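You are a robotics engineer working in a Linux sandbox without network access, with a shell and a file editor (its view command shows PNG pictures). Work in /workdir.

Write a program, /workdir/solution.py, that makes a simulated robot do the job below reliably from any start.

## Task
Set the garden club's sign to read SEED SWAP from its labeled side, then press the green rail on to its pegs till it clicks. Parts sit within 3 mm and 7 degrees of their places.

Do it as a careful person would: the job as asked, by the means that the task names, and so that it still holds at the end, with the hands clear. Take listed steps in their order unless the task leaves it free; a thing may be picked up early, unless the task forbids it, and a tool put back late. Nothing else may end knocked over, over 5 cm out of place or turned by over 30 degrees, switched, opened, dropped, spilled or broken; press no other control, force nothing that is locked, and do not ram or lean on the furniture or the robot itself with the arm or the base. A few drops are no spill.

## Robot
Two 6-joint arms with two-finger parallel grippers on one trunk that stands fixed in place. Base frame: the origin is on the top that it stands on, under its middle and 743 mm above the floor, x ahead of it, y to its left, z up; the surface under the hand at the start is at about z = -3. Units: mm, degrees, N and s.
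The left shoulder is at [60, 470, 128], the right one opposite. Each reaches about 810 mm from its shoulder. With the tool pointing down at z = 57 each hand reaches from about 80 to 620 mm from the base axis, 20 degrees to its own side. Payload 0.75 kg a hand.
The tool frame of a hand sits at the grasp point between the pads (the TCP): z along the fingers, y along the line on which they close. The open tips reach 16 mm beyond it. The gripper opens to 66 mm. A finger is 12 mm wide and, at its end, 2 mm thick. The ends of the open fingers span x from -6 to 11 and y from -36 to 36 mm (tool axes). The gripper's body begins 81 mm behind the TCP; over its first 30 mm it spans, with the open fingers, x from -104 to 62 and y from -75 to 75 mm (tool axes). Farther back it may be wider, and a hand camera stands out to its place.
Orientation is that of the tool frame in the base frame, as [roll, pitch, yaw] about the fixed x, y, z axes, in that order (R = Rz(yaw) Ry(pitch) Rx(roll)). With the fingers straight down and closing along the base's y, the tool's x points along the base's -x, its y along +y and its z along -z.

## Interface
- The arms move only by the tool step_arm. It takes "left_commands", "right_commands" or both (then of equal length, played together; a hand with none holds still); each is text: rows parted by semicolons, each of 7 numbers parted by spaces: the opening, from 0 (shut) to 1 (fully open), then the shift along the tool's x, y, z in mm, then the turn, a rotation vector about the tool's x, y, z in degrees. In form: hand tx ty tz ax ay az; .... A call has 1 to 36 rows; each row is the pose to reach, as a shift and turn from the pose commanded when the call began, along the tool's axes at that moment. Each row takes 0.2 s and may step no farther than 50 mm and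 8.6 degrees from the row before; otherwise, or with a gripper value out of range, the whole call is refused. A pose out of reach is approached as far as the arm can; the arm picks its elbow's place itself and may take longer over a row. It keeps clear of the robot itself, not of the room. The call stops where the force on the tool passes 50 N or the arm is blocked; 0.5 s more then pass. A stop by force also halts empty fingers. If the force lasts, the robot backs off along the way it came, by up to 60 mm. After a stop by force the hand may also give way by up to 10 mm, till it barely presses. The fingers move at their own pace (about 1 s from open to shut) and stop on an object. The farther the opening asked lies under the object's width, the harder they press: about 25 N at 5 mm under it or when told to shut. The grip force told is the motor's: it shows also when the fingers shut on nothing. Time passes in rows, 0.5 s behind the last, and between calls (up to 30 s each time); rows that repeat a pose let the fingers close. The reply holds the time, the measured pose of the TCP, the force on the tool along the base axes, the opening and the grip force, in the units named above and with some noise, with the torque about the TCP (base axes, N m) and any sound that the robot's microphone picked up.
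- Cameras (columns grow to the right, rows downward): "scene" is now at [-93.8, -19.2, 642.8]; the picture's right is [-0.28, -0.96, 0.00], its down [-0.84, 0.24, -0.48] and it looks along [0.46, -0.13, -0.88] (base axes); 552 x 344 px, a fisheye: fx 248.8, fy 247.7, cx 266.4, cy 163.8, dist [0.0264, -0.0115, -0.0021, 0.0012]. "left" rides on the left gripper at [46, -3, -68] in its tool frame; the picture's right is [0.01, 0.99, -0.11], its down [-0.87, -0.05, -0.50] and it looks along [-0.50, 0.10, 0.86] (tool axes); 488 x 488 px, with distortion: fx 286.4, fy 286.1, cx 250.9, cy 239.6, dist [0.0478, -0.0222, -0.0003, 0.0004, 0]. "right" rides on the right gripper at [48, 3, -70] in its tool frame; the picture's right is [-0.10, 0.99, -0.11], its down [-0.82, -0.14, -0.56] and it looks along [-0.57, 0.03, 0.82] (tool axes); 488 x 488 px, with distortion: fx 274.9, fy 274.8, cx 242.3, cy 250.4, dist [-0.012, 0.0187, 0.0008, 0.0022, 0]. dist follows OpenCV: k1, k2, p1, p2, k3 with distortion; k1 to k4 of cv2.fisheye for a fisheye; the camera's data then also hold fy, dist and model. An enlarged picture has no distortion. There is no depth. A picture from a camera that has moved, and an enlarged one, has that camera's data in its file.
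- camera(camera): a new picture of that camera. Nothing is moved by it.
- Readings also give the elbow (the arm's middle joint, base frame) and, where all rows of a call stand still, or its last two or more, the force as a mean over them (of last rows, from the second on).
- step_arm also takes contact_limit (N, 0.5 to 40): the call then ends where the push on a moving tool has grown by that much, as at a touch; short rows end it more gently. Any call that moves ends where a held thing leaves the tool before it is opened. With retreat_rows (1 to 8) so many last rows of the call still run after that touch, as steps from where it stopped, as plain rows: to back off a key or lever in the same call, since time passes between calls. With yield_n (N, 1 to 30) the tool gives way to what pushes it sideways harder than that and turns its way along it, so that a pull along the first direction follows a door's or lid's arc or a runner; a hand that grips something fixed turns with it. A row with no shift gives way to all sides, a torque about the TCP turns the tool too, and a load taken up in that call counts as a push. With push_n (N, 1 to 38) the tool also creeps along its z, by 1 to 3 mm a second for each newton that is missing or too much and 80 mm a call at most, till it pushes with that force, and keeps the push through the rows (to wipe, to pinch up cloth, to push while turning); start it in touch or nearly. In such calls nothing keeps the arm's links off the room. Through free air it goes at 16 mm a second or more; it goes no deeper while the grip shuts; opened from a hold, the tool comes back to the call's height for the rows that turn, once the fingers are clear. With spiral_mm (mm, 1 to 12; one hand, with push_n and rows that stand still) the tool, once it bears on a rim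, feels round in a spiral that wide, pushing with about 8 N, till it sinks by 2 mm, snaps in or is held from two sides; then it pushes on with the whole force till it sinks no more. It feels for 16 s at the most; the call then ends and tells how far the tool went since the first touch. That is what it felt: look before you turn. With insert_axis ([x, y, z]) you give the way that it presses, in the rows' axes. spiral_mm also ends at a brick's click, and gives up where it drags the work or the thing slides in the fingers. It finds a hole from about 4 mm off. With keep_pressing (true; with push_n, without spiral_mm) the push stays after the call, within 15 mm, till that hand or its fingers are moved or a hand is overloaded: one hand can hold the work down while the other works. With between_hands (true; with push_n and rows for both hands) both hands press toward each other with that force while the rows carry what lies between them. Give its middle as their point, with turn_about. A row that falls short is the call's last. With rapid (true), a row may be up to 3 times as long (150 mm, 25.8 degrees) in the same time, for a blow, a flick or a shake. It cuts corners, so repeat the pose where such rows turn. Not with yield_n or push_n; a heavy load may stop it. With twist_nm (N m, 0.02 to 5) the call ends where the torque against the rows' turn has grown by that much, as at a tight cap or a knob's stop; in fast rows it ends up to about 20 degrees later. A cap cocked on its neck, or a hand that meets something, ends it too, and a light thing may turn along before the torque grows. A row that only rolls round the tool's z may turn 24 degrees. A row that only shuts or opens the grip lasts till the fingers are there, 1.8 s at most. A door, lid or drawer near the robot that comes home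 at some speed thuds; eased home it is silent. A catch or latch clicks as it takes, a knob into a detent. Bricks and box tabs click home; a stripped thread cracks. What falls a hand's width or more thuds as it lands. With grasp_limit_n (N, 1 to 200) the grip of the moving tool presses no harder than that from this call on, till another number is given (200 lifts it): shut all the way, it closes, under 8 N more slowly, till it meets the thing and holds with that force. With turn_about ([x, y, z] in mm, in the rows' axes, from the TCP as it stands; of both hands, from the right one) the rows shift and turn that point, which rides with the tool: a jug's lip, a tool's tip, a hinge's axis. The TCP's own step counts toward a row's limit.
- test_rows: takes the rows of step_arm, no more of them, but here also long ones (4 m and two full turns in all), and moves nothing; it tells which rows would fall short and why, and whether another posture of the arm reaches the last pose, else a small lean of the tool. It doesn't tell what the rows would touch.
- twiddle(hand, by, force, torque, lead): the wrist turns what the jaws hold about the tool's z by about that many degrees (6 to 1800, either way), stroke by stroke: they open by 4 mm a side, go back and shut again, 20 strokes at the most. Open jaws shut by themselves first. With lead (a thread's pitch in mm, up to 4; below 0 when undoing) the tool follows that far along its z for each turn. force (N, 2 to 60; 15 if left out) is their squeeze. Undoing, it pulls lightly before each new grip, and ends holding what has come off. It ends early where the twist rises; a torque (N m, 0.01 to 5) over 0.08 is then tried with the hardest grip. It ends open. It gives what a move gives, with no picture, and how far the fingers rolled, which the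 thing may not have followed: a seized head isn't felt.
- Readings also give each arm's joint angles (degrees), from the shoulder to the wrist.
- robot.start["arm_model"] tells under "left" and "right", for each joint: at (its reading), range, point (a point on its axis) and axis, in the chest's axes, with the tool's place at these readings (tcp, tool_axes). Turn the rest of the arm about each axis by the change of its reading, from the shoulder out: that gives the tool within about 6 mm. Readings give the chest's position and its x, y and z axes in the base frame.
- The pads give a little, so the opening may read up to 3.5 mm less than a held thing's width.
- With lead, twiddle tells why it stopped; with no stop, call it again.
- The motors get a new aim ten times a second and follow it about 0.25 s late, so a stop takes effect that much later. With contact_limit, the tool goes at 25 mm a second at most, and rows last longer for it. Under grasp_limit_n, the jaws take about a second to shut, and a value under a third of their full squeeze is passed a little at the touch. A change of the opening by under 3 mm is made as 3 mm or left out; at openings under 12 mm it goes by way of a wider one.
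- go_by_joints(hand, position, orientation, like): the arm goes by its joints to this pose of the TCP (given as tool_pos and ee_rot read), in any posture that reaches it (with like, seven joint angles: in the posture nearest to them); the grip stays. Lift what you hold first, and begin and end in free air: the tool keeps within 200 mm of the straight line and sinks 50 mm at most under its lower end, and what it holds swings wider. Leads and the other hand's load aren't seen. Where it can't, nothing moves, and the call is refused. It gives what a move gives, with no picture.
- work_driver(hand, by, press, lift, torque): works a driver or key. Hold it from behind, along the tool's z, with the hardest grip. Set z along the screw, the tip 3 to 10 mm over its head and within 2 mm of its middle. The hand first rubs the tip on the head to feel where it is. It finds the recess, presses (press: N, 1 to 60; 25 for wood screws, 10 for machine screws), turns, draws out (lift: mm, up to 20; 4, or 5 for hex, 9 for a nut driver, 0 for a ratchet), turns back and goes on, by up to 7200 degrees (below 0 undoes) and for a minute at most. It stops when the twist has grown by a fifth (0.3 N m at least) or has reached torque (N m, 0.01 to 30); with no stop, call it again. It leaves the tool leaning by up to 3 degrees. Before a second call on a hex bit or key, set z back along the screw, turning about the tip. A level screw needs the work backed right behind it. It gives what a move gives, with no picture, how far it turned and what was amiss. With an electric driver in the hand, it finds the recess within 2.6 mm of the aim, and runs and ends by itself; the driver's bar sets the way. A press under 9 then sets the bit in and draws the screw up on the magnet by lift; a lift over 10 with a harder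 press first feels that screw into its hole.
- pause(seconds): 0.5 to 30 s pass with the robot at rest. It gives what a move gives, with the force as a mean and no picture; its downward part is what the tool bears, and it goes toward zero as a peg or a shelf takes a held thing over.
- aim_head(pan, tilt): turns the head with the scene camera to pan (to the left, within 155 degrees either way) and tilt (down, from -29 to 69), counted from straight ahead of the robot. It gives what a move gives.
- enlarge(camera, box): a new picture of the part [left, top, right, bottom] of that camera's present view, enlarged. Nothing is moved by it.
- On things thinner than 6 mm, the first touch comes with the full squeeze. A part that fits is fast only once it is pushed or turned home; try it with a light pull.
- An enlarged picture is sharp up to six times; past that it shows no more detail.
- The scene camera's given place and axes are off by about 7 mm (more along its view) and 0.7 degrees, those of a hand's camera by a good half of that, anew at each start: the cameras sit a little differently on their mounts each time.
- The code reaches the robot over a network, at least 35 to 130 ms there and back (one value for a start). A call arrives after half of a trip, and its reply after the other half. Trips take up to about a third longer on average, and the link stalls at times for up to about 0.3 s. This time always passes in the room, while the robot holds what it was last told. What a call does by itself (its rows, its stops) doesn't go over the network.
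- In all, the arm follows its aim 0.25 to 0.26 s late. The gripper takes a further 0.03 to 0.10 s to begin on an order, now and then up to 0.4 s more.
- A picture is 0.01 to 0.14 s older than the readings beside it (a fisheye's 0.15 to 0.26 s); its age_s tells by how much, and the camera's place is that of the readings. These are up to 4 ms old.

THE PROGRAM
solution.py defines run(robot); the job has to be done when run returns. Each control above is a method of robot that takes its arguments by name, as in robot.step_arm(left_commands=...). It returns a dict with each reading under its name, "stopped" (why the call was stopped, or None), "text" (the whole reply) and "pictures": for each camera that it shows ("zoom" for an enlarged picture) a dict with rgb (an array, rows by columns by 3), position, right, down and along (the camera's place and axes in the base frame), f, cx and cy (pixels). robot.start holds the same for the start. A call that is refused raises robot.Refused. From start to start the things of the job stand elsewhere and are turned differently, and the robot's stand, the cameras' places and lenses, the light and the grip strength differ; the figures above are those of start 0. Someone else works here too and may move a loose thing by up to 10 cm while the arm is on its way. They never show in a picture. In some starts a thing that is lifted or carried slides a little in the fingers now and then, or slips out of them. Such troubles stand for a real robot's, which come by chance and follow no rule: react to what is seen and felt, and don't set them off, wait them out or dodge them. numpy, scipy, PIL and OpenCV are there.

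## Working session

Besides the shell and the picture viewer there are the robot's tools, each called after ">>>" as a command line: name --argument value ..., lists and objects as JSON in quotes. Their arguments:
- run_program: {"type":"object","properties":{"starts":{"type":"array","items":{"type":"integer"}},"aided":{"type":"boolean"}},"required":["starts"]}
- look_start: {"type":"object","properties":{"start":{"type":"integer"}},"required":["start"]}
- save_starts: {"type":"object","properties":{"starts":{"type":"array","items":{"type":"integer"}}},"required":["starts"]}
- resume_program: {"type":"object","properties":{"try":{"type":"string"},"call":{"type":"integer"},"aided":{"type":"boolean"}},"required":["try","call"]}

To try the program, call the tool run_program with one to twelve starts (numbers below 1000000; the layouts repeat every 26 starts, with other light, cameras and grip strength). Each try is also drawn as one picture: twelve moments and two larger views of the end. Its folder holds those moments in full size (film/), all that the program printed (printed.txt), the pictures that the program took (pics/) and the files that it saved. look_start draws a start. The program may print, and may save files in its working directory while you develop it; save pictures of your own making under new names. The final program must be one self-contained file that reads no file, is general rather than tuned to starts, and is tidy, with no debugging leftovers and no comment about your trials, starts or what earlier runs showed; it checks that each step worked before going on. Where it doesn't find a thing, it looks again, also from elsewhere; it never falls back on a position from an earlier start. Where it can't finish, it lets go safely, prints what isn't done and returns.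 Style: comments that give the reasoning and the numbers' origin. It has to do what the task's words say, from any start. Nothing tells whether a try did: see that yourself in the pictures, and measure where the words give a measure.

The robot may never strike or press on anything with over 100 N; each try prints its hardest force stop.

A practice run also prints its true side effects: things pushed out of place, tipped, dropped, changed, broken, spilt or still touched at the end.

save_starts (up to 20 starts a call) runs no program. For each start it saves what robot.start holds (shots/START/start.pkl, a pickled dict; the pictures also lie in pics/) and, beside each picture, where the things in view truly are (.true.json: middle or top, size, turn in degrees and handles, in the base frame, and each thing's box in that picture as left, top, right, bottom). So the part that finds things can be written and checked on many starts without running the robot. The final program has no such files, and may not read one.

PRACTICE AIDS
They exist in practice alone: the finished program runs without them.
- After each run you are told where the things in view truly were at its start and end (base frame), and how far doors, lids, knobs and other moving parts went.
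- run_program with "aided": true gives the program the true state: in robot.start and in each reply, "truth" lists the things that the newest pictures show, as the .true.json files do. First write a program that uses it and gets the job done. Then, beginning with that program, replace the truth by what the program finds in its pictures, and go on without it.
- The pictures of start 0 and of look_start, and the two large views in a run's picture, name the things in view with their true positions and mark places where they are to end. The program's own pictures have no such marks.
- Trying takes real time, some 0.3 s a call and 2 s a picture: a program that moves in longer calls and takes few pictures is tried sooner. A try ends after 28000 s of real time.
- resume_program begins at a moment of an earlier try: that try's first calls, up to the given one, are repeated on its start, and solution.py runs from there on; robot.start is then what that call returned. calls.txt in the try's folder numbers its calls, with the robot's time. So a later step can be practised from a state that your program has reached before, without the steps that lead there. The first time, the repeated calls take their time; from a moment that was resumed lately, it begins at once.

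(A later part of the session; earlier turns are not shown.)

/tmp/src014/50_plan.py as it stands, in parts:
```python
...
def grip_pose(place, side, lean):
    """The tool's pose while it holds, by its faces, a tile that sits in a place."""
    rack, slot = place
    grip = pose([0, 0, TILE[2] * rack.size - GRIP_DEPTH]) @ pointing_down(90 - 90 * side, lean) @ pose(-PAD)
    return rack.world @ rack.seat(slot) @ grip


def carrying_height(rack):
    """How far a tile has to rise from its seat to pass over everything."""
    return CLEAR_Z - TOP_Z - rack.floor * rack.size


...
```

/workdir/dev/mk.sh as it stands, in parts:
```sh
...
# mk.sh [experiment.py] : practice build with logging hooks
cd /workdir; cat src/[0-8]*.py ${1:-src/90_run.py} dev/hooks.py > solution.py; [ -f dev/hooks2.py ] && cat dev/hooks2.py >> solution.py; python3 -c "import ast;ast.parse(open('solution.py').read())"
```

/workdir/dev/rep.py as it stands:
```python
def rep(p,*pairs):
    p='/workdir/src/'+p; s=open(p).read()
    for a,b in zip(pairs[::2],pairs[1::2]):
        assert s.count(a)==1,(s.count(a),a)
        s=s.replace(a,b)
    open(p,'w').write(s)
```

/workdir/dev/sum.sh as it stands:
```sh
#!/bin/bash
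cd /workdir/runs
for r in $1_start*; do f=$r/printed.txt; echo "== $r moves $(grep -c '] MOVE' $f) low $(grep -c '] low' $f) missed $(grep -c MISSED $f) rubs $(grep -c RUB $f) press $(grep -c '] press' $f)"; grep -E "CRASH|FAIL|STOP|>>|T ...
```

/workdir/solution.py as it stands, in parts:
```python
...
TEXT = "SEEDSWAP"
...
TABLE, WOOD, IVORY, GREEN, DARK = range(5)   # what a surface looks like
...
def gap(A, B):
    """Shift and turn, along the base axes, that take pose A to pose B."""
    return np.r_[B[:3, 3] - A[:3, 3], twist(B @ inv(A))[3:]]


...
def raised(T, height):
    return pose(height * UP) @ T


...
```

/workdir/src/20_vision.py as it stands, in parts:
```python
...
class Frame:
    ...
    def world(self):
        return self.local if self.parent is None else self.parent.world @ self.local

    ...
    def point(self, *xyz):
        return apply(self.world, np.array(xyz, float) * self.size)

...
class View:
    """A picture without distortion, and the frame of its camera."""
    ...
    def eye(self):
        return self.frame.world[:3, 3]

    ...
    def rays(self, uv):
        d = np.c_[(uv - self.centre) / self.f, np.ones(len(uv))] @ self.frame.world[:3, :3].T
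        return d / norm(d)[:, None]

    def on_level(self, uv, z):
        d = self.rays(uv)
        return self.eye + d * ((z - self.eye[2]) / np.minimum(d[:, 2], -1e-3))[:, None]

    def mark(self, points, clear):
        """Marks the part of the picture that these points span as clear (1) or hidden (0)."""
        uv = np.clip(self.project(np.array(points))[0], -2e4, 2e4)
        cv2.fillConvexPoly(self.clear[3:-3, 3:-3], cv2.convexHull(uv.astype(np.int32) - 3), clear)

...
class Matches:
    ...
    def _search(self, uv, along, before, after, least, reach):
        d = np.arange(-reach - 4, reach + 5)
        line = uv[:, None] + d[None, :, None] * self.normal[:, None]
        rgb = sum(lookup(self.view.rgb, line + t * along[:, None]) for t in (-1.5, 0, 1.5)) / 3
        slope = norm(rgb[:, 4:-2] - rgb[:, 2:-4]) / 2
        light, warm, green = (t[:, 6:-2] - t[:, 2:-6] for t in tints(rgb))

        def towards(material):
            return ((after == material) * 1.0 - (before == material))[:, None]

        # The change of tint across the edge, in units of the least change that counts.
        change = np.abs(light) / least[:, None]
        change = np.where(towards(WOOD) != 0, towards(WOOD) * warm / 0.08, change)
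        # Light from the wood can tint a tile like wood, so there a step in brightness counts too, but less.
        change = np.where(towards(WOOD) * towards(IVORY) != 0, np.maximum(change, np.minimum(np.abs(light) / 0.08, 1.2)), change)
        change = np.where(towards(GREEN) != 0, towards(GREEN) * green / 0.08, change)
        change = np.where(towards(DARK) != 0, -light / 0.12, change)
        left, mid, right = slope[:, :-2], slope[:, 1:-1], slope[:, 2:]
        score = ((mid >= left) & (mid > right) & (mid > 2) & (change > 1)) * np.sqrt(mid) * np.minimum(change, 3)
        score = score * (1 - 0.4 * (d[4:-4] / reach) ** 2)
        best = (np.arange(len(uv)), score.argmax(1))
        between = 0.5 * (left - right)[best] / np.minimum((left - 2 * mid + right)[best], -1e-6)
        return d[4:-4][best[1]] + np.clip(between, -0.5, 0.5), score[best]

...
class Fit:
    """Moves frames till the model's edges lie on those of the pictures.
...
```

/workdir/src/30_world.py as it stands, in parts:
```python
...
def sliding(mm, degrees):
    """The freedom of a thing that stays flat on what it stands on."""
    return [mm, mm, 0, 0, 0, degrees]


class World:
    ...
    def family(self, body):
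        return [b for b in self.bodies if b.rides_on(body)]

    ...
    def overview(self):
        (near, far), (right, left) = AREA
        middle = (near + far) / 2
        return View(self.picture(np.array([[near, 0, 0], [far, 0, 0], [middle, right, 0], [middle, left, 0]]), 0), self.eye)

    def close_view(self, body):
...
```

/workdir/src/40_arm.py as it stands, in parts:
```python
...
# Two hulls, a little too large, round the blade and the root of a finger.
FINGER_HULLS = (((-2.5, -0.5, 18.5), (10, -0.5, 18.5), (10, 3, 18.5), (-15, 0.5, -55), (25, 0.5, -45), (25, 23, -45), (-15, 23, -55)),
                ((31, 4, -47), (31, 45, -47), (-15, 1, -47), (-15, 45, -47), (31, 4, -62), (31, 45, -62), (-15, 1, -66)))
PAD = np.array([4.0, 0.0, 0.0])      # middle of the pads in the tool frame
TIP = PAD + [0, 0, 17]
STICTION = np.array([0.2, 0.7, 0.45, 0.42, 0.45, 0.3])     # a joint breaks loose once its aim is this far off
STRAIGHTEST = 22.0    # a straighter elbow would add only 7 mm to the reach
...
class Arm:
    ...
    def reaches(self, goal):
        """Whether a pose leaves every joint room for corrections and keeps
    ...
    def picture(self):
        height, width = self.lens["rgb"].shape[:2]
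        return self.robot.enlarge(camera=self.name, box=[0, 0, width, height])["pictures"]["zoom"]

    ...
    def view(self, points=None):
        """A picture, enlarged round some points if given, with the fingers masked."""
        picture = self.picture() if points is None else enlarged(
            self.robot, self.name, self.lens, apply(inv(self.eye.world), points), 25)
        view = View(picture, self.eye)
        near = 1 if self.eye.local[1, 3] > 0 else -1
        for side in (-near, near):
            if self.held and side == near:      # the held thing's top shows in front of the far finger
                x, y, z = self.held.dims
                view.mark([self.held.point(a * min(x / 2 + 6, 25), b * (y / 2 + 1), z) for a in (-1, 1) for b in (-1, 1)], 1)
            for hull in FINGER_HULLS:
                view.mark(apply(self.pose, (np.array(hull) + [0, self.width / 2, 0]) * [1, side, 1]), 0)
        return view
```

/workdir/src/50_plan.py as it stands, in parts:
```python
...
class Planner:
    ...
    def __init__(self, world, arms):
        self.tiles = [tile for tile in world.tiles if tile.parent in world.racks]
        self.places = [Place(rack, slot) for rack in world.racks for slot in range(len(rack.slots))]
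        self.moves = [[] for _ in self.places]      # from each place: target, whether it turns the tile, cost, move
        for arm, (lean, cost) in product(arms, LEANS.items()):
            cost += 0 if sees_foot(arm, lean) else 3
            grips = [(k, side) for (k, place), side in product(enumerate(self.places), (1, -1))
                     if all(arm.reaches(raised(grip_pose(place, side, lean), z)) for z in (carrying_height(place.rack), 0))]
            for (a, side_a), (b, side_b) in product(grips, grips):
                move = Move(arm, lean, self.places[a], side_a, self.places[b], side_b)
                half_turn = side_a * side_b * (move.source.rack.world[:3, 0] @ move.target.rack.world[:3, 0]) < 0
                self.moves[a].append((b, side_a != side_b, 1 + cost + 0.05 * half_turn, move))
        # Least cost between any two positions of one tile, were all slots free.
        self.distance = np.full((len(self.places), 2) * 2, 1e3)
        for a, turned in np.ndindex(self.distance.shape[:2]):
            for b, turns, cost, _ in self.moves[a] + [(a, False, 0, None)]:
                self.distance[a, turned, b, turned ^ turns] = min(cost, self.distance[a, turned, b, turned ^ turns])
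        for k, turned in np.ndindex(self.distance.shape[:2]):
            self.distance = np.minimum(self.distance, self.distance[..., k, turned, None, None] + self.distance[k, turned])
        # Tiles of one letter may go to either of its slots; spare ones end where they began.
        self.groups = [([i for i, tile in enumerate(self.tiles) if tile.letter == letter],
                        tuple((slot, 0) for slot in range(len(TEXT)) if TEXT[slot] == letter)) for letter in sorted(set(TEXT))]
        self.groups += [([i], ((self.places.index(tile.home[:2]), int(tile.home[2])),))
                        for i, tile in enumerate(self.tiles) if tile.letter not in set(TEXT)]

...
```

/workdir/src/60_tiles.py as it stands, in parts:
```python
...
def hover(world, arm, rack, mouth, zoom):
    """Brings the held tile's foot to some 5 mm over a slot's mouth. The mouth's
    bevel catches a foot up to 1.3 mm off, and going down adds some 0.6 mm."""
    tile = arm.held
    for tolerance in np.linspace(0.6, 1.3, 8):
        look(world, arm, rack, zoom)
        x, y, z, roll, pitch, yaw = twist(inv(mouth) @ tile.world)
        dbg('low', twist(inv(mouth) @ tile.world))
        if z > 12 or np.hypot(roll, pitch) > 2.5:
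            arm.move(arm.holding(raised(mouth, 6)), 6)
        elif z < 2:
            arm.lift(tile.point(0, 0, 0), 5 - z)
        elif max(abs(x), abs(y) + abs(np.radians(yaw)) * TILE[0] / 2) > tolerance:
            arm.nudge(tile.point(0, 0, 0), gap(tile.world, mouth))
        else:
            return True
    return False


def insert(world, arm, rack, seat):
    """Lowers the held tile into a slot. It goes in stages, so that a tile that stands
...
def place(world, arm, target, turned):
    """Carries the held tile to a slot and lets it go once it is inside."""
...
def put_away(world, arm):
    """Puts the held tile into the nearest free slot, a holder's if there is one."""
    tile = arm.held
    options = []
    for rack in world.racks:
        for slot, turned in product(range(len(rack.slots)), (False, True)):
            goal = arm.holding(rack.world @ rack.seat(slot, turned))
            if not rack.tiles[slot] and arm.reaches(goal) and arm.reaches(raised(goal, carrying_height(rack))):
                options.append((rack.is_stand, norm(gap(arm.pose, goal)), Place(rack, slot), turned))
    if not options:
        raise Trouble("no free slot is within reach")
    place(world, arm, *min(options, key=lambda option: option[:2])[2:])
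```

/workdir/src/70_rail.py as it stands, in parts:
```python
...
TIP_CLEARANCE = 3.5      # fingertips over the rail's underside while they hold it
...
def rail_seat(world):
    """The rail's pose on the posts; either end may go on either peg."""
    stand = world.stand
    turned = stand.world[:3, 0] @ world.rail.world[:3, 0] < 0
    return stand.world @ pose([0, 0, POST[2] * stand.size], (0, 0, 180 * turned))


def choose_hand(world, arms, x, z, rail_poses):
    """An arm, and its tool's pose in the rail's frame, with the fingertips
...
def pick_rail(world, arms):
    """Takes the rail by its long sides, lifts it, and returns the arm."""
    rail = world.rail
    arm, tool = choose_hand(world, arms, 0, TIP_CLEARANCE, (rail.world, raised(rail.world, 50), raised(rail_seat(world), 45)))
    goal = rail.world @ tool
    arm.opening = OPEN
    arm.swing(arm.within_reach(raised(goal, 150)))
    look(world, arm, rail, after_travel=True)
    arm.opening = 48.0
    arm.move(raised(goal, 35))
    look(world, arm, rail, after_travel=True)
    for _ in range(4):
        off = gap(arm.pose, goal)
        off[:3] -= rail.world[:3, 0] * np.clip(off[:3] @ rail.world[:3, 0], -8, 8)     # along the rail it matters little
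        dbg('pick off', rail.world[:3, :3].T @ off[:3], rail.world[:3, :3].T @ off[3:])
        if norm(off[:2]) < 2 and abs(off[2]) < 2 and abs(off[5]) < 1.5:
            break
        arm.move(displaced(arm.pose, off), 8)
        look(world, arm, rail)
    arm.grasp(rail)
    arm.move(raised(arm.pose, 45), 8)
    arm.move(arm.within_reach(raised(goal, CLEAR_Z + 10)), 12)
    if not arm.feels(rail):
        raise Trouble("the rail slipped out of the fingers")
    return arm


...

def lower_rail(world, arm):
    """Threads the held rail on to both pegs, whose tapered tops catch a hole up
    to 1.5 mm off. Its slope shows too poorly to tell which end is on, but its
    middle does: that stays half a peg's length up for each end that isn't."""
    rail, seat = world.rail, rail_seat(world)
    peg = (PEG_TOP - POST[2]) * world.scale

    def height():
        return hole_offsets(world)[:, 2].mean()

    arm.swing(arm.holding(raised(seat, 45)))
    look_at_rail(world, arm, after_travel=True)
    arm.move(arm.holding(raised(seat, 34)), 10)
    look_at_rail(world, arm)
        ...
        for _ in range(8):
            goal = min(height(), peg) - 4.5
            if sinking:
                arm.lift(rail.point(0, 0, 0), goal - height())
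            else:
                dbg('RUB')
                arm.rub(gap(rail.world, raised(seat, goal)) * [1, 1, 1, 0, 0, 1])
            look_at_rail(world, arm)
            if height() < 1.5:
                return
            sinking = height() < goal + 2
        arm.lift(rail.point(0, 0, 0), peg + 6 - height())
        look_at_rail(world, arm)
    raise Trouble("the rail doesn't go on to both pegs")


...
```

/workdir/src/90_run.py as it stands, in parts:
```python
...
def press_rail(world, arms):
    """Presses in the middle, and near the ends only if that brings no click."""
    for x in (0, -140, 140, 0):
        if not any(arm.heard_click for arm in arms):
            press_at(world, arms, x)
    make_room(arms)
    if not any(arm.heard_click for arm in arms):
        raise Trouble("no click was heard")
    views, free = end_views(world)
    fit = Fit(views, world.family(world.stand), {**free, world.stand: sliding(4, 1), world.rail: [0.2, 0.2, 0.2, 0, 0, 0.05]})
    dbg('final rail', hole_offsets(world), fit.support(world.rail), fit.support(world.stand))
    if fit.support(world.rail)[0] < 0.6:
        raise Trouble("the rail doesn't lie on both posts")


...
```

```bash
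cd /workdir && python3 - <<'EOF'
import sys; sys.path.insert(0,'dev')
from rep import rep
rep('20_vision.py',
'''    def on_level(self, uv, z):
        d = self.rays(uv)
        return self.eye + d * ((z - self.eye[2]) / np.minimum(d[:, 2], -1e-3))[:, None]

''','',
'''        change = np.where(towards(WOOD) * towards(IVORY) != 0, np.maximum(change, np.minimum(np.abs(light) / 0.08, 1.2)), change)
''','''        either = np.maximum(change, np.minimum(np.abs(light) / 0.08, 1.2))
        change = np.where(towards(WOOD) * towards(IVORY) != 0, either, change)
''')
rep('30_world.py',
'''        return View(self.picture(np.array([[near, 0, 0], [far, 0, 0], [middle, right, 0], [middle, left, 0]]), 0), self.eye)
''','''        bounds = [[near, 0, 0], [far, 0, 0], [middle, right, 0], [middle, left, 0]]
        return View(self.picture(bounds, 0), self.eye)
''')
rep('40_arm.py',
'''FINGER_HULLS = (((-2.5, -0.5, 18.5), (10, -0.5, 18.5), (10, 3, 18.5), (-15, 0.5, -55), (25, 0.5, -45), (25, 23, -45), (-15, 23, -55)),
                ((31, 4, -47), (31, 45, -47), (-15, 1, -47), (-15, 45, -47), (31, 4, -62), (31, 45, -62), (-15, 1, -66)))
''','''FINGER_HULLS = (((-2.5, -0.5, 18.5), (10, -0.5, 18.5), (10, 3, 18.5),
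                 (-15, 0.5, -55), (25, 0.5, -45), (25, 23, -45), (-15, 23, -55)),
                ((31, 4, -47), (31, 45, -47), (-15, 1, -47), (-15, 45, -47),
                 (31, 4, -62), (31, 45, -62), (-15, 1, -66)))
''',
'''                view.mark([self.held.point(a * min(x / 2 + 6, 25), b * (y / 2 + 1), z) for a in (-1, 1) for b in (-1, 1)], 1)
''','''                view.mark([self.held.point(a * min(x / 2 + 6, 25), b * (y / 2 + 1), z)
                           for a in (-1, 1) for b in (-1, 1)], 1)
''')
rep('50_plan.py',
'''                     if all(arm.reaches(raised(grip_pose(place, side, lean), z)) for z in (carrying_height(place.rack), 0))]
''','''                     if all(arm.reaches(raised(grip_pose(place, side, lean), z))
                            for z in (carrying_height(place.rack), 0))]
''',
'''            self.distance = np.minimum(self.distance, self.distance[..., k, turned, None, None] + self.distance[k, turned])
''','''            by_way_of_k = self.distance[..., k, turned, None, None] + self.distance[k, turned]
            self.distance = np.minimum(self.distance, by_way_of_k)
''',
'''if TEXT[slot] == letter)) for letter in sorted(set(TEXT))]
''','''if TEXT[slot] == letter))
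                       for letter in sorted(set(TEXT))]
''')
rep('60_tiles.py','''    tile = arm.held
    options = []
''','''    options = []
''')
rep('70_rail.py',
'''    arm, tool = choose_hand(world, arms, 0, TIP_CLEARANCE, (rail.world, raised(rail.world, 50), raised(rail_seat(world), 45)))
''','''    on_its_way = (rail.world, raised(rail.world, 50), raised(rail_seat(world), 45))
    arm, tool = choose_hand(world, arms, 0, TIP_CLEARANCE, on_its_way)
''',
'''        off = gap(arm.pose, goal)
        off[:3] -= rail.world[:3, 0] * np.clip(off[:3] @ rail.world[:3, 0], -8, 8)     # along the rail it matters little
''','''        off, along = gap(arm.pose, goal), rail.world[:3, 0]
        off[:3] -= along * np.clip(off[:3] @ along, -8, 8)     # along the rail it matters little
''',
'''            if height() < 1.5:
''','''            if height() < 1.5 or arm.heard_click:
''')
rep('90_run.py',
'''    fit = Fit(views, world.family(world.stand), {**free, world.stand: sliding(4, 1), world.rail: [0.2, 0.2, 0.2, 0, 0, 0.05]})
''','''    free.update({world.stand: sliding(4, 1), world.rail: [0.2, 0.2, 0.2, 0, 0, 0.05]})
    fit = Fit(views, world.family(world.stand), free)
''',
'''    lower_rail(world, arm)
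''','''    try:
        lower_rail(world, arm)
    except Trouble:
        if not arm.heard_click:      # after a click, lifting the rail for another try would lift the stand
            raise
''')
EOF
dev/final.sh; cp solution.py /tmp/final1.py; dev/mk.sh
```

```text
1716 lines; long: []
blank runs []
```

>>> run_program --starts '[83,37,81,82,85,86,87,105]' --aided false

```text
start 83: the program ran to its end; ended at 534 s after 410 calls; force stops 0; side effects: none; picture: runs/023_start83/film.png
truly, at the start (base frame, mm): sign stand middle [157.0, -11.0, 40.0], turned 91.0 degrees; letter p tile middle [257.0, 76.0, 33.0], turned -87.0 degrees; letter e tile middle [245.0, 316.0, 33.0], turned 93.0 degrees; letter s tile middle [329.0, -324.0, 33.0], turned -87.0 degrees; letter w tile middle [254.0, 136.0, 33.0], turned -85.0 degrees; letter d tile middle [323.0, -204.0, 33.0], turned 93.0 degrees; letter s tile middle [317.0, -84.0, 33.0], turned 93.0 degrees; letter a tile middle [248.0, 256.0, 33.0], turned -88.0 degrees; letter e tile middle [326.0, -264.0, 33.0], turned -87.0 degrees; top rail middle [409.0, 7.0, 0.0], turned 93.0 degrees; letter r tile middle [320.0, -144.0, 33.0], turned -87.0 degrees; letter b tile middle [251.0, 196.0, 33.0], turned -87.0 degrees; letter holder middle [323.0, -204.0, 1.0], turned -87.0 degrees; letter holder middle [251.0, 196.0, 1.0], turned -87.0 degrees
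truly, at the end (base frame, mm): sign stand middle [157.0, -11.0, 40.0], turned 91.0 degrees; letter p tile middle [155.0, 159.0, 42.0], turned 91.0 degrees; letter e tile middle [158.0, -92.0, 42.0], turned 91.0 degrees; letter s tile middle [160.0, -181.0, 42.0], turned 91.0 degrees; letter w tile middle [156.0, 69.0, 42.0], turned 91.0 degrees; letter d tile middle [157.0, -47.0, 42.0], turned 91.0 degrees; letter s tile middle [157.0, 24.0, 42.0], turned 91.0 degrees; letter a tile middle [155.0, 114.0, 42.0], turned 91.0 degrees; letter e tile middle [159.0, -136.0, 42.0], turned 91.0 degrees; top rail middle [157.0, -11.0, 87.0], turned 91.0 degrees; letter b tile middle [251.0, 196.0, 33.0], turned -87.0 degrees; letter holder middle [323.0, -205.0, 1.0], turned -87.0 degrees; letter holder middle [251.0, 196.0, 1.0], turned -87.0 degrees; letter r tile middle [320.0, -145.0, 33.0], turned -87.0 degrees
                                                                                                                                                                                                                                                                                                                                                                                                                                                                                                                                                                                                                                                                                                                                                                                                                                                                                                                                                                                                                                                                                                                                                                                                                                                                                                                                                                                                                                                                                                                                 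                                                                                                                                                                                                                                                                                                                                                                                                                                                                                                                                                                                                                                                                                                                                                                                                                                                                                                                                                                                                                                                                 .

start 37: the program ran to its end; ended at 523 s after 408 calls; force stops 0; side effects: none; picture: runs/023_start37/film.png
truly, at the start (base frame, mm): sign stand middle [162.0, -11.0, 38.0], turned 101.0 degrees; letter p tile middle [386.0, 362.0, 31.0], turned 70.0 degrees; letter e tile middle [339.0, -169.0, 31.0], turned 78.0 degrees; letter s tile middle [318.0, -275.0, 31.0], turned -102.0 degrees; letter w tile middle [368.0, 311.0, 31.0], turned -112.0 degrees; letter d tile middle [313.0, 157.0, 31.0], turned 71.0 degrees; letter s tile middle [359.0, -62.0, 31.0], turned -101.0 degrees; letter a tile middle [329.0, -222.0, 31.0], turned 79.0 degrees; letter e tile middle [331.0, 209.0, 31.0], turned -112.0 degrees; top rail middle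 [458.0, -93.0, 1.0], turned 86.0 degrees; letter b tile middle [349.0, 260.0, 31.0], turned -110.0 degrees; letter holder middle [349.0, 260.0, 2.0], turned -110.0 degrees; letter r tile middle [349.0, -115.0, 31.0], turned -101.0 degrees; letter holder middle [339.0, -169.0, 2.0], turned -101.0 degrees
truly, at the end (base frame, mm): sign stand middle [162.0, -11.0, 38.0], turned 101.0 degrees; letter p tile middle [132.0, 140.0, 39.0], turned 102.0 degrees; letter e tile middle [184.0, -122.0, 39.0], turned 101.0 degrees; letter s tile middle [156.0, 21.0, 39.0], turned 101.0 degrees; letter w tile middle [148.0, 60.0, 39.0], turned 102.0 degrees; letter d tile middle [168.0, -42.0, 39.0], turned 102.0 degrees; letter s tile middle [192.0, -162.0, 39.0], turned 101.0 degrees; letter a tile middle [140.0, 100.0, 39.0], turned 101.0 degrees; letter e tile middle [176.0, -82.0, 39.0], turned 102.0 degrees; top rail middle [162.0, -11.0, 80.0], turned 101.0 degrees; letter b tile middle [349.0, 260.0, 31.0], turned -110.0 degrees; letter holder middle [349.0, 260.0, 2.0], turned -110.0 degrees; letter holder middle [339.0, -170.0, 2.0], turned -101.0 degrees
                                                                                                                                                                                                                                                                                                                                                                                                                                                                                                                                                                                                                                                                                                                                                                                                                                                                                                                                                                                                                                                                                                                                                                                                                                                                    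                                                                                                                                                                                                                                                                                                                                                                                                                                                                                                                                                                                                                                                                                                                                                                                                                                                                                                                                                                                                                                                                                                                                                                                                                                                                                                                              .

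start 81: the program ran to its end; ended at 510 s after 394 calls; force stops 0; side effects: none; picture: runs/023_start81/film.png
truly, at the start (base frame, mm): sign stand middle [171.0, -80.0, 36.0], turned 78.0 degrees; letter p tile middle [328.0, 86.0, 30.0], turned -88.0 degrees; letter e tile middle [283.0, -222.0, 30.0], turned -94.0 degrees; letter s tile middle [271.0, -328.0, 30.0], turned 86.0 degrees; letter w tile middle [321.0, 247.0, 30.0], turned 92.0 degrees; letter d tile middle [323.0, 193.0, 30.0], turned 90.0 degrees; letter s tile middle [330.0, 32.0, 30.0], turned -90.0 degrees; letter a tile middle [295.0, -115.0, 30.0], turned 84.0 degrees; letter e tile middle [277.0, -275.0, 30.0], turned 82.0 degrees; top rail middle [398.0, -56.0, 0.0], turned 85.0 degrees; letter b tile middle [325.0, 139.0, 30.0], turned -88.0 degrees; letter holder middle [325.0, 139.0, 1.0], turned -88.0 degrees; letter r tile middle [289.0, -168.0, 30.0], turned -96.0 degrees; letter holder middle [283.0, -222.0, 1.0], turned -96.0 degrees
truly, at the end (base frame, mm): sign stand middle [171.0, -80.0, 36.0], turned 78.0 degrees; letter p tile middle [202.0, 69.0, 38.0], turned 78.0 degrees; letter e tile middle [147.0, -190.0, 38.0], turned 78.0 degrees; letter s tile middle [139.0, -230.0, 38.0], turned 78.0 degrees; letter w tile middle [186.0, -10.0, 38.0], turned 78.0 degrees; letter d tile middle [164.0, -111.0, 38.0], turned 78.0 degrees; letter s tile middle [177.0, -49.0, 38.0], turned 78.0 degrees; letter a tile middle [194.0, 30.0, 38.0], turned 78.0 degrees; letter e tile middle [155.0, -150.0, 38.0], turned 78.0 degrees; top rail middle [171.0, -80.0, 78.0], turned 78.0 degrees; letter holder middle [282.0, -222.0, 1.0], turned -96.0 degrees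; letter r tile middle [288.0, -169.0, 30.0], turned -96.0 degrees; letter b tile middle [325.0, 141.0, 30.0], turned -87.0 degrees; letter holder middle [325.0, 141.0, 1.0], turned -87.0 degrees
                                                                                                                                                                                                                                                                                                                                                                                                                                                                                                                                                                                                                                                                                                                                                                                                                                                                                                                                                                                                                                                                                                                                                                                                                                                                                                                                                                                                                                                                                                                                                                                                                                                                                                                                                                                                                                                                                                                                                                                                                                                                                                                                                                                                                                                                                            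                                                                                                                                                                                                                                                                                                      .

start 82: the program ran to its end; ended at 635 s after 497 calls; force stops 0; side effects: none; picture: runs/023_start82/film.png
truly, at the start (base frame, mm): sign stand middle [160.0, 29.0, 42.0], turned -89.0 degrees; letter p tile middle [284.0, 152.0, 36.0], turned 98.0 degrees; letter e tile middle [319.0, -232.0, 36.0], turned 77.0 degrees; letter s tile middle [261.0, 312.0, 36.0], turned -82.0 degrees; letter w tile middle [276.0, 205.0, 36.0], turned -82.0 degrees; letter d tile middle [254.0, 365.0, 36.0], turned -81.0 degrees; letter s tile middle [330.0, -180.0, 36.0], turned 76.0 degrees; letter a tile middle [352.0, -75.0, 36.0], turned -102.0 degrees; letter e tile middle [308.0, -285.0, 36.0], turned 78.0 degrees; top rail middle [481.0, 225.0, 6.0], turned 79.0 degrees; letter r tile middle [341.0, -127.0, 36.0], turned -102.0 degrees; letter holder middle [330.0, -180.0, 7.0], turned -102.0 degrees; letter b tile middle [269.0, 259.0, 36.0], turned -82.0 degrees; letter holder middle [269.0, 259.0, 7.0], turned -82.0 degrees
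truly, at the end (base frame, mm): sign stand middle [161.0, 28.0, 42.0], turned -89.0 degrees; letter p tile middle [163.0, -125.0, 44.0], turned -89.0 degrees; letter e tile middle [159.0, 100.0, 44.0], turned -89.0 degrees; letter s tile middle [158.0, 181.0, 44.0], turned -89.0 degrees; letter w tile middle [162.0, -44.0, 44.0], turned -89.0 degrees; letter d tile middle [160.0, 60.0, 44.0], turned -89.0 degrees; letter s tile middle [161.0, -4.0, 44.0], turned -89.0 degrees; letter a tile middle [163.0, -84.0, 44.0], turned -89.0 degrees; letter e tile middle [158.0, 140.0, 44.0], turned -88.0 degrees; top rail middle [161.0, 28.0, 84.0], turned 91.0 degrees; letter b tile middle [268.0, 260.0, 36.0], turned -82.0 degrees; letter holder middle [268.0, 260.0, 7.0], turned -82.0 degrees; letter holder middle [329.0, -181.0, 7.0], turned -102.0 degrees; letter r tile middle [340.0, -128.0, 36.0], turned -102.0 degrees
                                                                                                                                                                                                                                                                                                                                                                                                                                                                                                                                                                                                                                                                                                                                                                                                                                                                                                                                                                                                                                                                                                                                                                                                                                                                                                                                                                                                                                                                                                                         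                                                                                                                                                                                                                                                                                                                                                                                                                                                                                                                                                                                                                                                                                                                                                                                                                                                                                                                                                                                                                                                                         .

start 85: the program ran to its end; ended at 546 s after 448 calls; force stops 0; side effects: none; picture: runs/023_start85/film.png
truly, at the start (base frame, mm): sign stand middle [142.0, -88.0, 40.0], turned 91.0 degrees; letter p tile middle [293.0, -194.0, 34.0], turned -95.0 degrees; letter e tile middle [305.0, -86.0, 34.0], turned -95.0 degrees; letter s tile middle [294.0, 69.0, 34.0], turned 94.0 degrees; letter w tile middle [287.0, -248.0, 34.0], turned -95.0 degrees; letter d tile middle [289.0, 232.0, 34.0], turned 92.0 degrees; letter s tile middle [280.0, -301.0, 34.0], turned -99.0 degrees; letter a tile middle [292.0, 123.0, 34.0], turned 90.0 degrees; letter e tile middle [288.0, 286.0, 34.0], turned -90.0 degrees; top rail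 middle [389.0, -147.0, 3.0], turned -97.0 degrees; letter r tile middle [299.0, -140.0, 34.0], turned -97.0 degrees; letter b tile middle [291.0, 178.0, 34.0], turned -88.0 degrees; letter holder middle [291.0, 178.0, 4.0], turned -88.0 degrees; letter holder middle [293.0, -194.0, 4.0], turned -97.0 degrees
truly, at the end (base frame, mm): sign stand middle [142.0, -88.0, 40.0], turned 91.0 degrees; letter p tile middle [138.0, 66.0, 41.0], turned 91.0 degrees; letter e tile middle [145.0, -202.0, 41.0], turned 91.0 degrees; letter s tile middle [141.0, -56.0, 41.0], turned 91.0 degrees; letter w tile middle [140.0, -16.0, 41.0], turned 91.0 degrees; letter d tile middle [143.0, -121.0, 41.0], turned 91.0 degrees; letter s tile middle [145.0, -243.0, 41.0], turned 91.0 degrees; letter a tile middle [140.0, 25.0, 41.0], turned 91.0 degrees; letter e tile middle [143.0, -161.0, 41.0], turned 91.0 degrees; top rail middle [142.0, -88.0, 82.0], turned -89.0 degrees; letter holder middle [292.0, -195.0, 4.0], turned -97.0 degrees; letter b tile middle [291.0, 178.0, 34.0], turned -88.0 degrees; letter holder middle [291.0, 178.0, 4.0], turned -88.0 degrees; letter r tile middle [299.0, -141.0, 34.0], turned -97.0 degrees
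                                                                                                                                                                                                                                                                                                                                                                                                                                                                                                                                                                                                                                                                                                                                                                                                                                                                                                                                                                                                                                                                                                                                                                                                                                                                                                                                                                                                                                                                                                                                                                                                                                                                                                                                                                                                                                                                                                                                                                                                                                                                                                                                                                                                                                                                                                                                                                                                                                                                                                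                                                                                                  .

start 86: the program ran to its end; ended at 522 s after 439 calls; force stops 0; side effects: none; picture: runs/023_start86/film.png
truly, at the start (base frame, mm): sign stand middle [148.0, -49.0, 40.0], turned 91.0 degrees; letter p tile middle [295.0, 249.0, 34.0], turned 92.0 degrees; letter e tile middle [297.0, 194.0, 34.0], turned 92.0 degrees; letter s tile middle [302.0, 83.0, 34.0], turned 92.0 degrees; letter w tile middle [315.0, -172.0, 34.0], turned 86.0 degrees; letter d tile middle [312.0, -282.0, 34.0], turned -92.0 degrees; letter s tile middle [310.0, -337.0, 34.0], turned -92.0 degrees; letter a tile middle [304.0, 28.0, 34.0], turned 95.0 degrees; letter e tile middle [309.0, -392.0, 34.0], turned 88.0 degrees; top rail middle [394.0, -55.0, 3.0], turned 89.0 degrees; letter r tile middle [313.0, -227.0, 34.0], turned -92.0 degrees; letter holder middle [312.0, -282.0, 4.0], turned -92.0 degrees; letter b tile middle [300.0, 139.0, 34.0], turned -88.0 degrees; letter holder middle [300.0, 139.0, 4.0], turned -88.0 degrees
truly, at the end (base frame, mm): sign stand middle [148.0, -50.0, 40.0], turned 91.0 degrees; letter p tile middle [145.0, 107.0, 42.0], turned 91.0 degrees; letter e tile middle [149.0, -124.0, 42.0], turned 91.0 degrees; letter s tile middle [148.0, -18.0, 42.0], turned 91.0 degrees; letter w tile middle [147.0, 24.0, 42.0], turned 91.0 degrees; letter d tile middle [149.0, -82.0, 42.0], turned 91.0 degrees; letter s tile middle [151.0, -207.0, 42.0], turned 91.0 degrees; letter a tile middle [146.0, 65.0, 42.0], turned 91.0 degrees; letter e tile middle [151.0, -165.0, 42.0], turned 91.0 degrees; top rail middle [148.0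, -50.0, 83.0], turned 91.0 degrees; letter holder middle [310.0, -283.0, 4.0], turned -92.0 degrees; letter r tile middle [312.0, -227.0, 34.0], turned -92.0 degrees; letter b tile middle [299.0, 139.0, 34.0], turned -88.0 degrees; letter holder middle [299.0, 139.0, 4.0], turned -88.0 degrees
                                                                                                                                                                                                                                                                                                                                                                                                                                                                                                                                                                                                                                                                                                                                                                                                                                                                                                                                                                                                                                                                                                                                                                                                                                                                                                                                                                                                                                                                                                                                                                                                                                                                                                                                                                                                                                                                                                                                                                                                                                                                                                                                                                                        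                                                                                                                                                                                                                                                                                                                                                                                                          .

start 87: the program ran to its end; ended at 651 s after 514 calls; force stops 0; side effects: none; picture: runs/023_start87/film.png
truly, at the start (base frame, mm): sign stand middle [120.0, -22.0, 41.0], turned -82.0 degrees; letter p tile middle [242.0, 172.0, 35.0], turned -92.0 degrees; letter e tile middle [247.0, 344.0, 35.0], turned -92.0 degrees; letter s tile middle [282.0, -252.0, 35.0], turned -82.0 degrees; letter w tile middle [240.0, 115.0, 35.0], turned 88.0 degrees; letter d tile middle [268.0, -138.0, 35.0], turned -83.0 degrees; letter s tile middle [275.0, -195.0, 35.0], turned -83.0 degrees; letter a tile middle [245.0, 286.0, 35.0], turned -92.0 degrees; letter e tile middle [253.0, -25.0, 35.0], turned 97.0 degrees; top rail middle [323.0, 182.0, 3.0], turned -89.0 degrees; letter r tile middle [261.0, -81.0, 35.0], turned -83.0 degrees; letter holder middle [268.0, -138.0, 4.0], turned -83.0 degrees; letter b tile middle [244.0, 229.0, 35.0], turned -92.0 degrees; letter holder middle [244.0, 229.0, 4.0], turned -92.0 degrees
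truly, at the end (base frame, mm): sign stand middle [121.0, -23.0, 41.0], turned -82.0 degrees; letter p tile middle [143.0, -185.0, 43.0], turned -82.0 degrees; letter e tile middle [110.0, 53.0, 43.0], turned -82.0 degrees; letter s tile middle [125.0, -56.0, 43.0], turned -82.0 degrees; letter w tile middle [131.0, -99.0, 43.0], turned -82.0 degrees; letter d tile middle [116.0, 10.0, 43.0], turned -82.0 degrees; letter s tile middle [98.0, 138.0, 43.0], turned -82.0 degrees; letter a tile middle [138.0, -142.0, 43.0], turned -82.0 degrees; letter e tile middle [104.0, 95.0, 43.0], turned -82.0 degrees; top rail middle [121.0, -23.0, 86.0], turned -82.0 degrees; letter b tile middle [243.0, 229.0, 35.0], turned -92.0 degrees; letter holder middle [243.0, 229.0, 4.0], turned -92.0 degrees; letter holder middle [268.0, -143.0, 4.0], turned -83.0 degrees
                                                                                                                                                                                                                                                                                                                                                                                                                                                                                                                                                                                                                                                                                                                                                                                                                                                                                                                                                                                                                                                                                                                                                                                                                                                                                                                                                                                                                                                                                                                                                                                           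                                                                                                                                                                                                                                                                                                                                                                                                                                                                                                                                                                                                                                                                                                                                                                                                                                                                                                                                                                                                       .

start 105: the program ran to its end; ended at 593 s after 465 calls; force stops 0; side effects: none; picture: runs/023_start105/film.png
truly, at the start (base frame, mm): sign stand middle [239.0, -270.0, 41.0], turned -86.0 degrees; letter p tile middle [348.0, -260.0, 35.0], turned 93.0 degrees; letter e tile middle [257.0, 109.0, 35.0], turned 95.0 degrees; letter s tile middle [356.0, -366.0, 35.0], turned 93.0 degrees; letter w tile middle [242.0, 267.0, 35.0], turned -85.0 degrees; letter d tile middle [262.0, 57.0, 35.0], turned -84.0 degrees; letter s tile middle [341.0, -155.0, 35.0], turned 94.0 degrees; letter a tile middle [352.0, -313.0, 35.0], turned 94.0 degrees; letter e tile middle [247.0, 215.0, 35.0], turned 96.0 degrees; top rail middle [478.0, -162.0, 6.0], turned 101.0 degrees; letter b tile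 middle [252.0, 162.0, 35.0], turned -85.0 degrees; letter holder middle [252.0, 162.0, 7.0], turned -85.0 degrees; letter r tile middle [344.0, -208.0, 35.0], turned -86.0 degrees; letter holder middle [348.0, -260.0, 7.0], turned -86.0 degrees
truly, at the end (base frame, mm): sign stand middle [239.0, -270.0, 41.0], turned -86.0 degrees; letter p tile middle [250.0, -420.0, 43.0], turned -86.0 degrees; letter e tile middle [231.0, -160.0, 43.0], turned -86.0 degrees; letter s tile middle [242.0, -301.0, 43.0], turned -86.0 degrees; letter w tile middle [245.0, -340.0, 43.0], turned -86.0 degrees; letter d tile middle [237.0, -239.0, 43.0], turned -86.0 degrees; letter s tile middle [228.0, -120.0, 43.0], turned -86.0 degrees; letter a tile middle [248.0, -381.0, 43.0], turned -86.0 degrees; letter e tile middle [234.0, -199.0, 43.0], turned -86.0 degrees; top rail middle [239.0, -270.0, 82.0], turned 94.0 degrees; letter holder middle [346.0, -261.0, 7.0], turned -86.0 degrees; letter r tile middle [343.0, -208.0, 35.0], turned -86.0 degrees; letter b tile middle [252.0, 155.0, 35.0], turned -85.0 degrees; letter holder middle [252.0, 155.0, 7.0], turned -85.0 degrees
                                                                                                                                                                                                                                                                                                                                                                                                                                                                                                                                                                                                                                                                                                                                                                                                                                                                                                                                                                                                                                                                                                                                                                                                                                                        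                                                                                                                                                                                                                                                                                                                                                                                                                                                                                                                                                                                                                                                                                                                                                                                                                                                                                                                                                                                                                                                                                                                                                                                                                                                                                                                                          .
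```

```bash
cd /workdir && dev/sum.sh 023 | grep -v -E "stops so far|The sign|snap|SLID"; dev/final.sh; grep -c -E "dbg|truth|pickle" solution.py
```

```text
== 023_start105 moves 11 low 22 missed 0 rubs 2 press 5
== 023_start37 moves 8 low 27 missed 0 rubs 0 press 10
== 023_start81 moves 8 low 17 missed 0 rubs 3 press 13
== 023_start82 moves 10 low 37 missed 0 rubs 4 press 3
== 023_start83 moves 8 low 17 missed 0 rubs 3 press 15
== 023_start85 moves 10 low 24 missed 0 rubs 1 press 7
== 023_start86 moves 9 low 22 missed 0 rubs 3 press 10
== 023_start87 moves 11 low 30 missed 2 rubs 3 press 7
1716 lines; long: []
blank runs []
0
```

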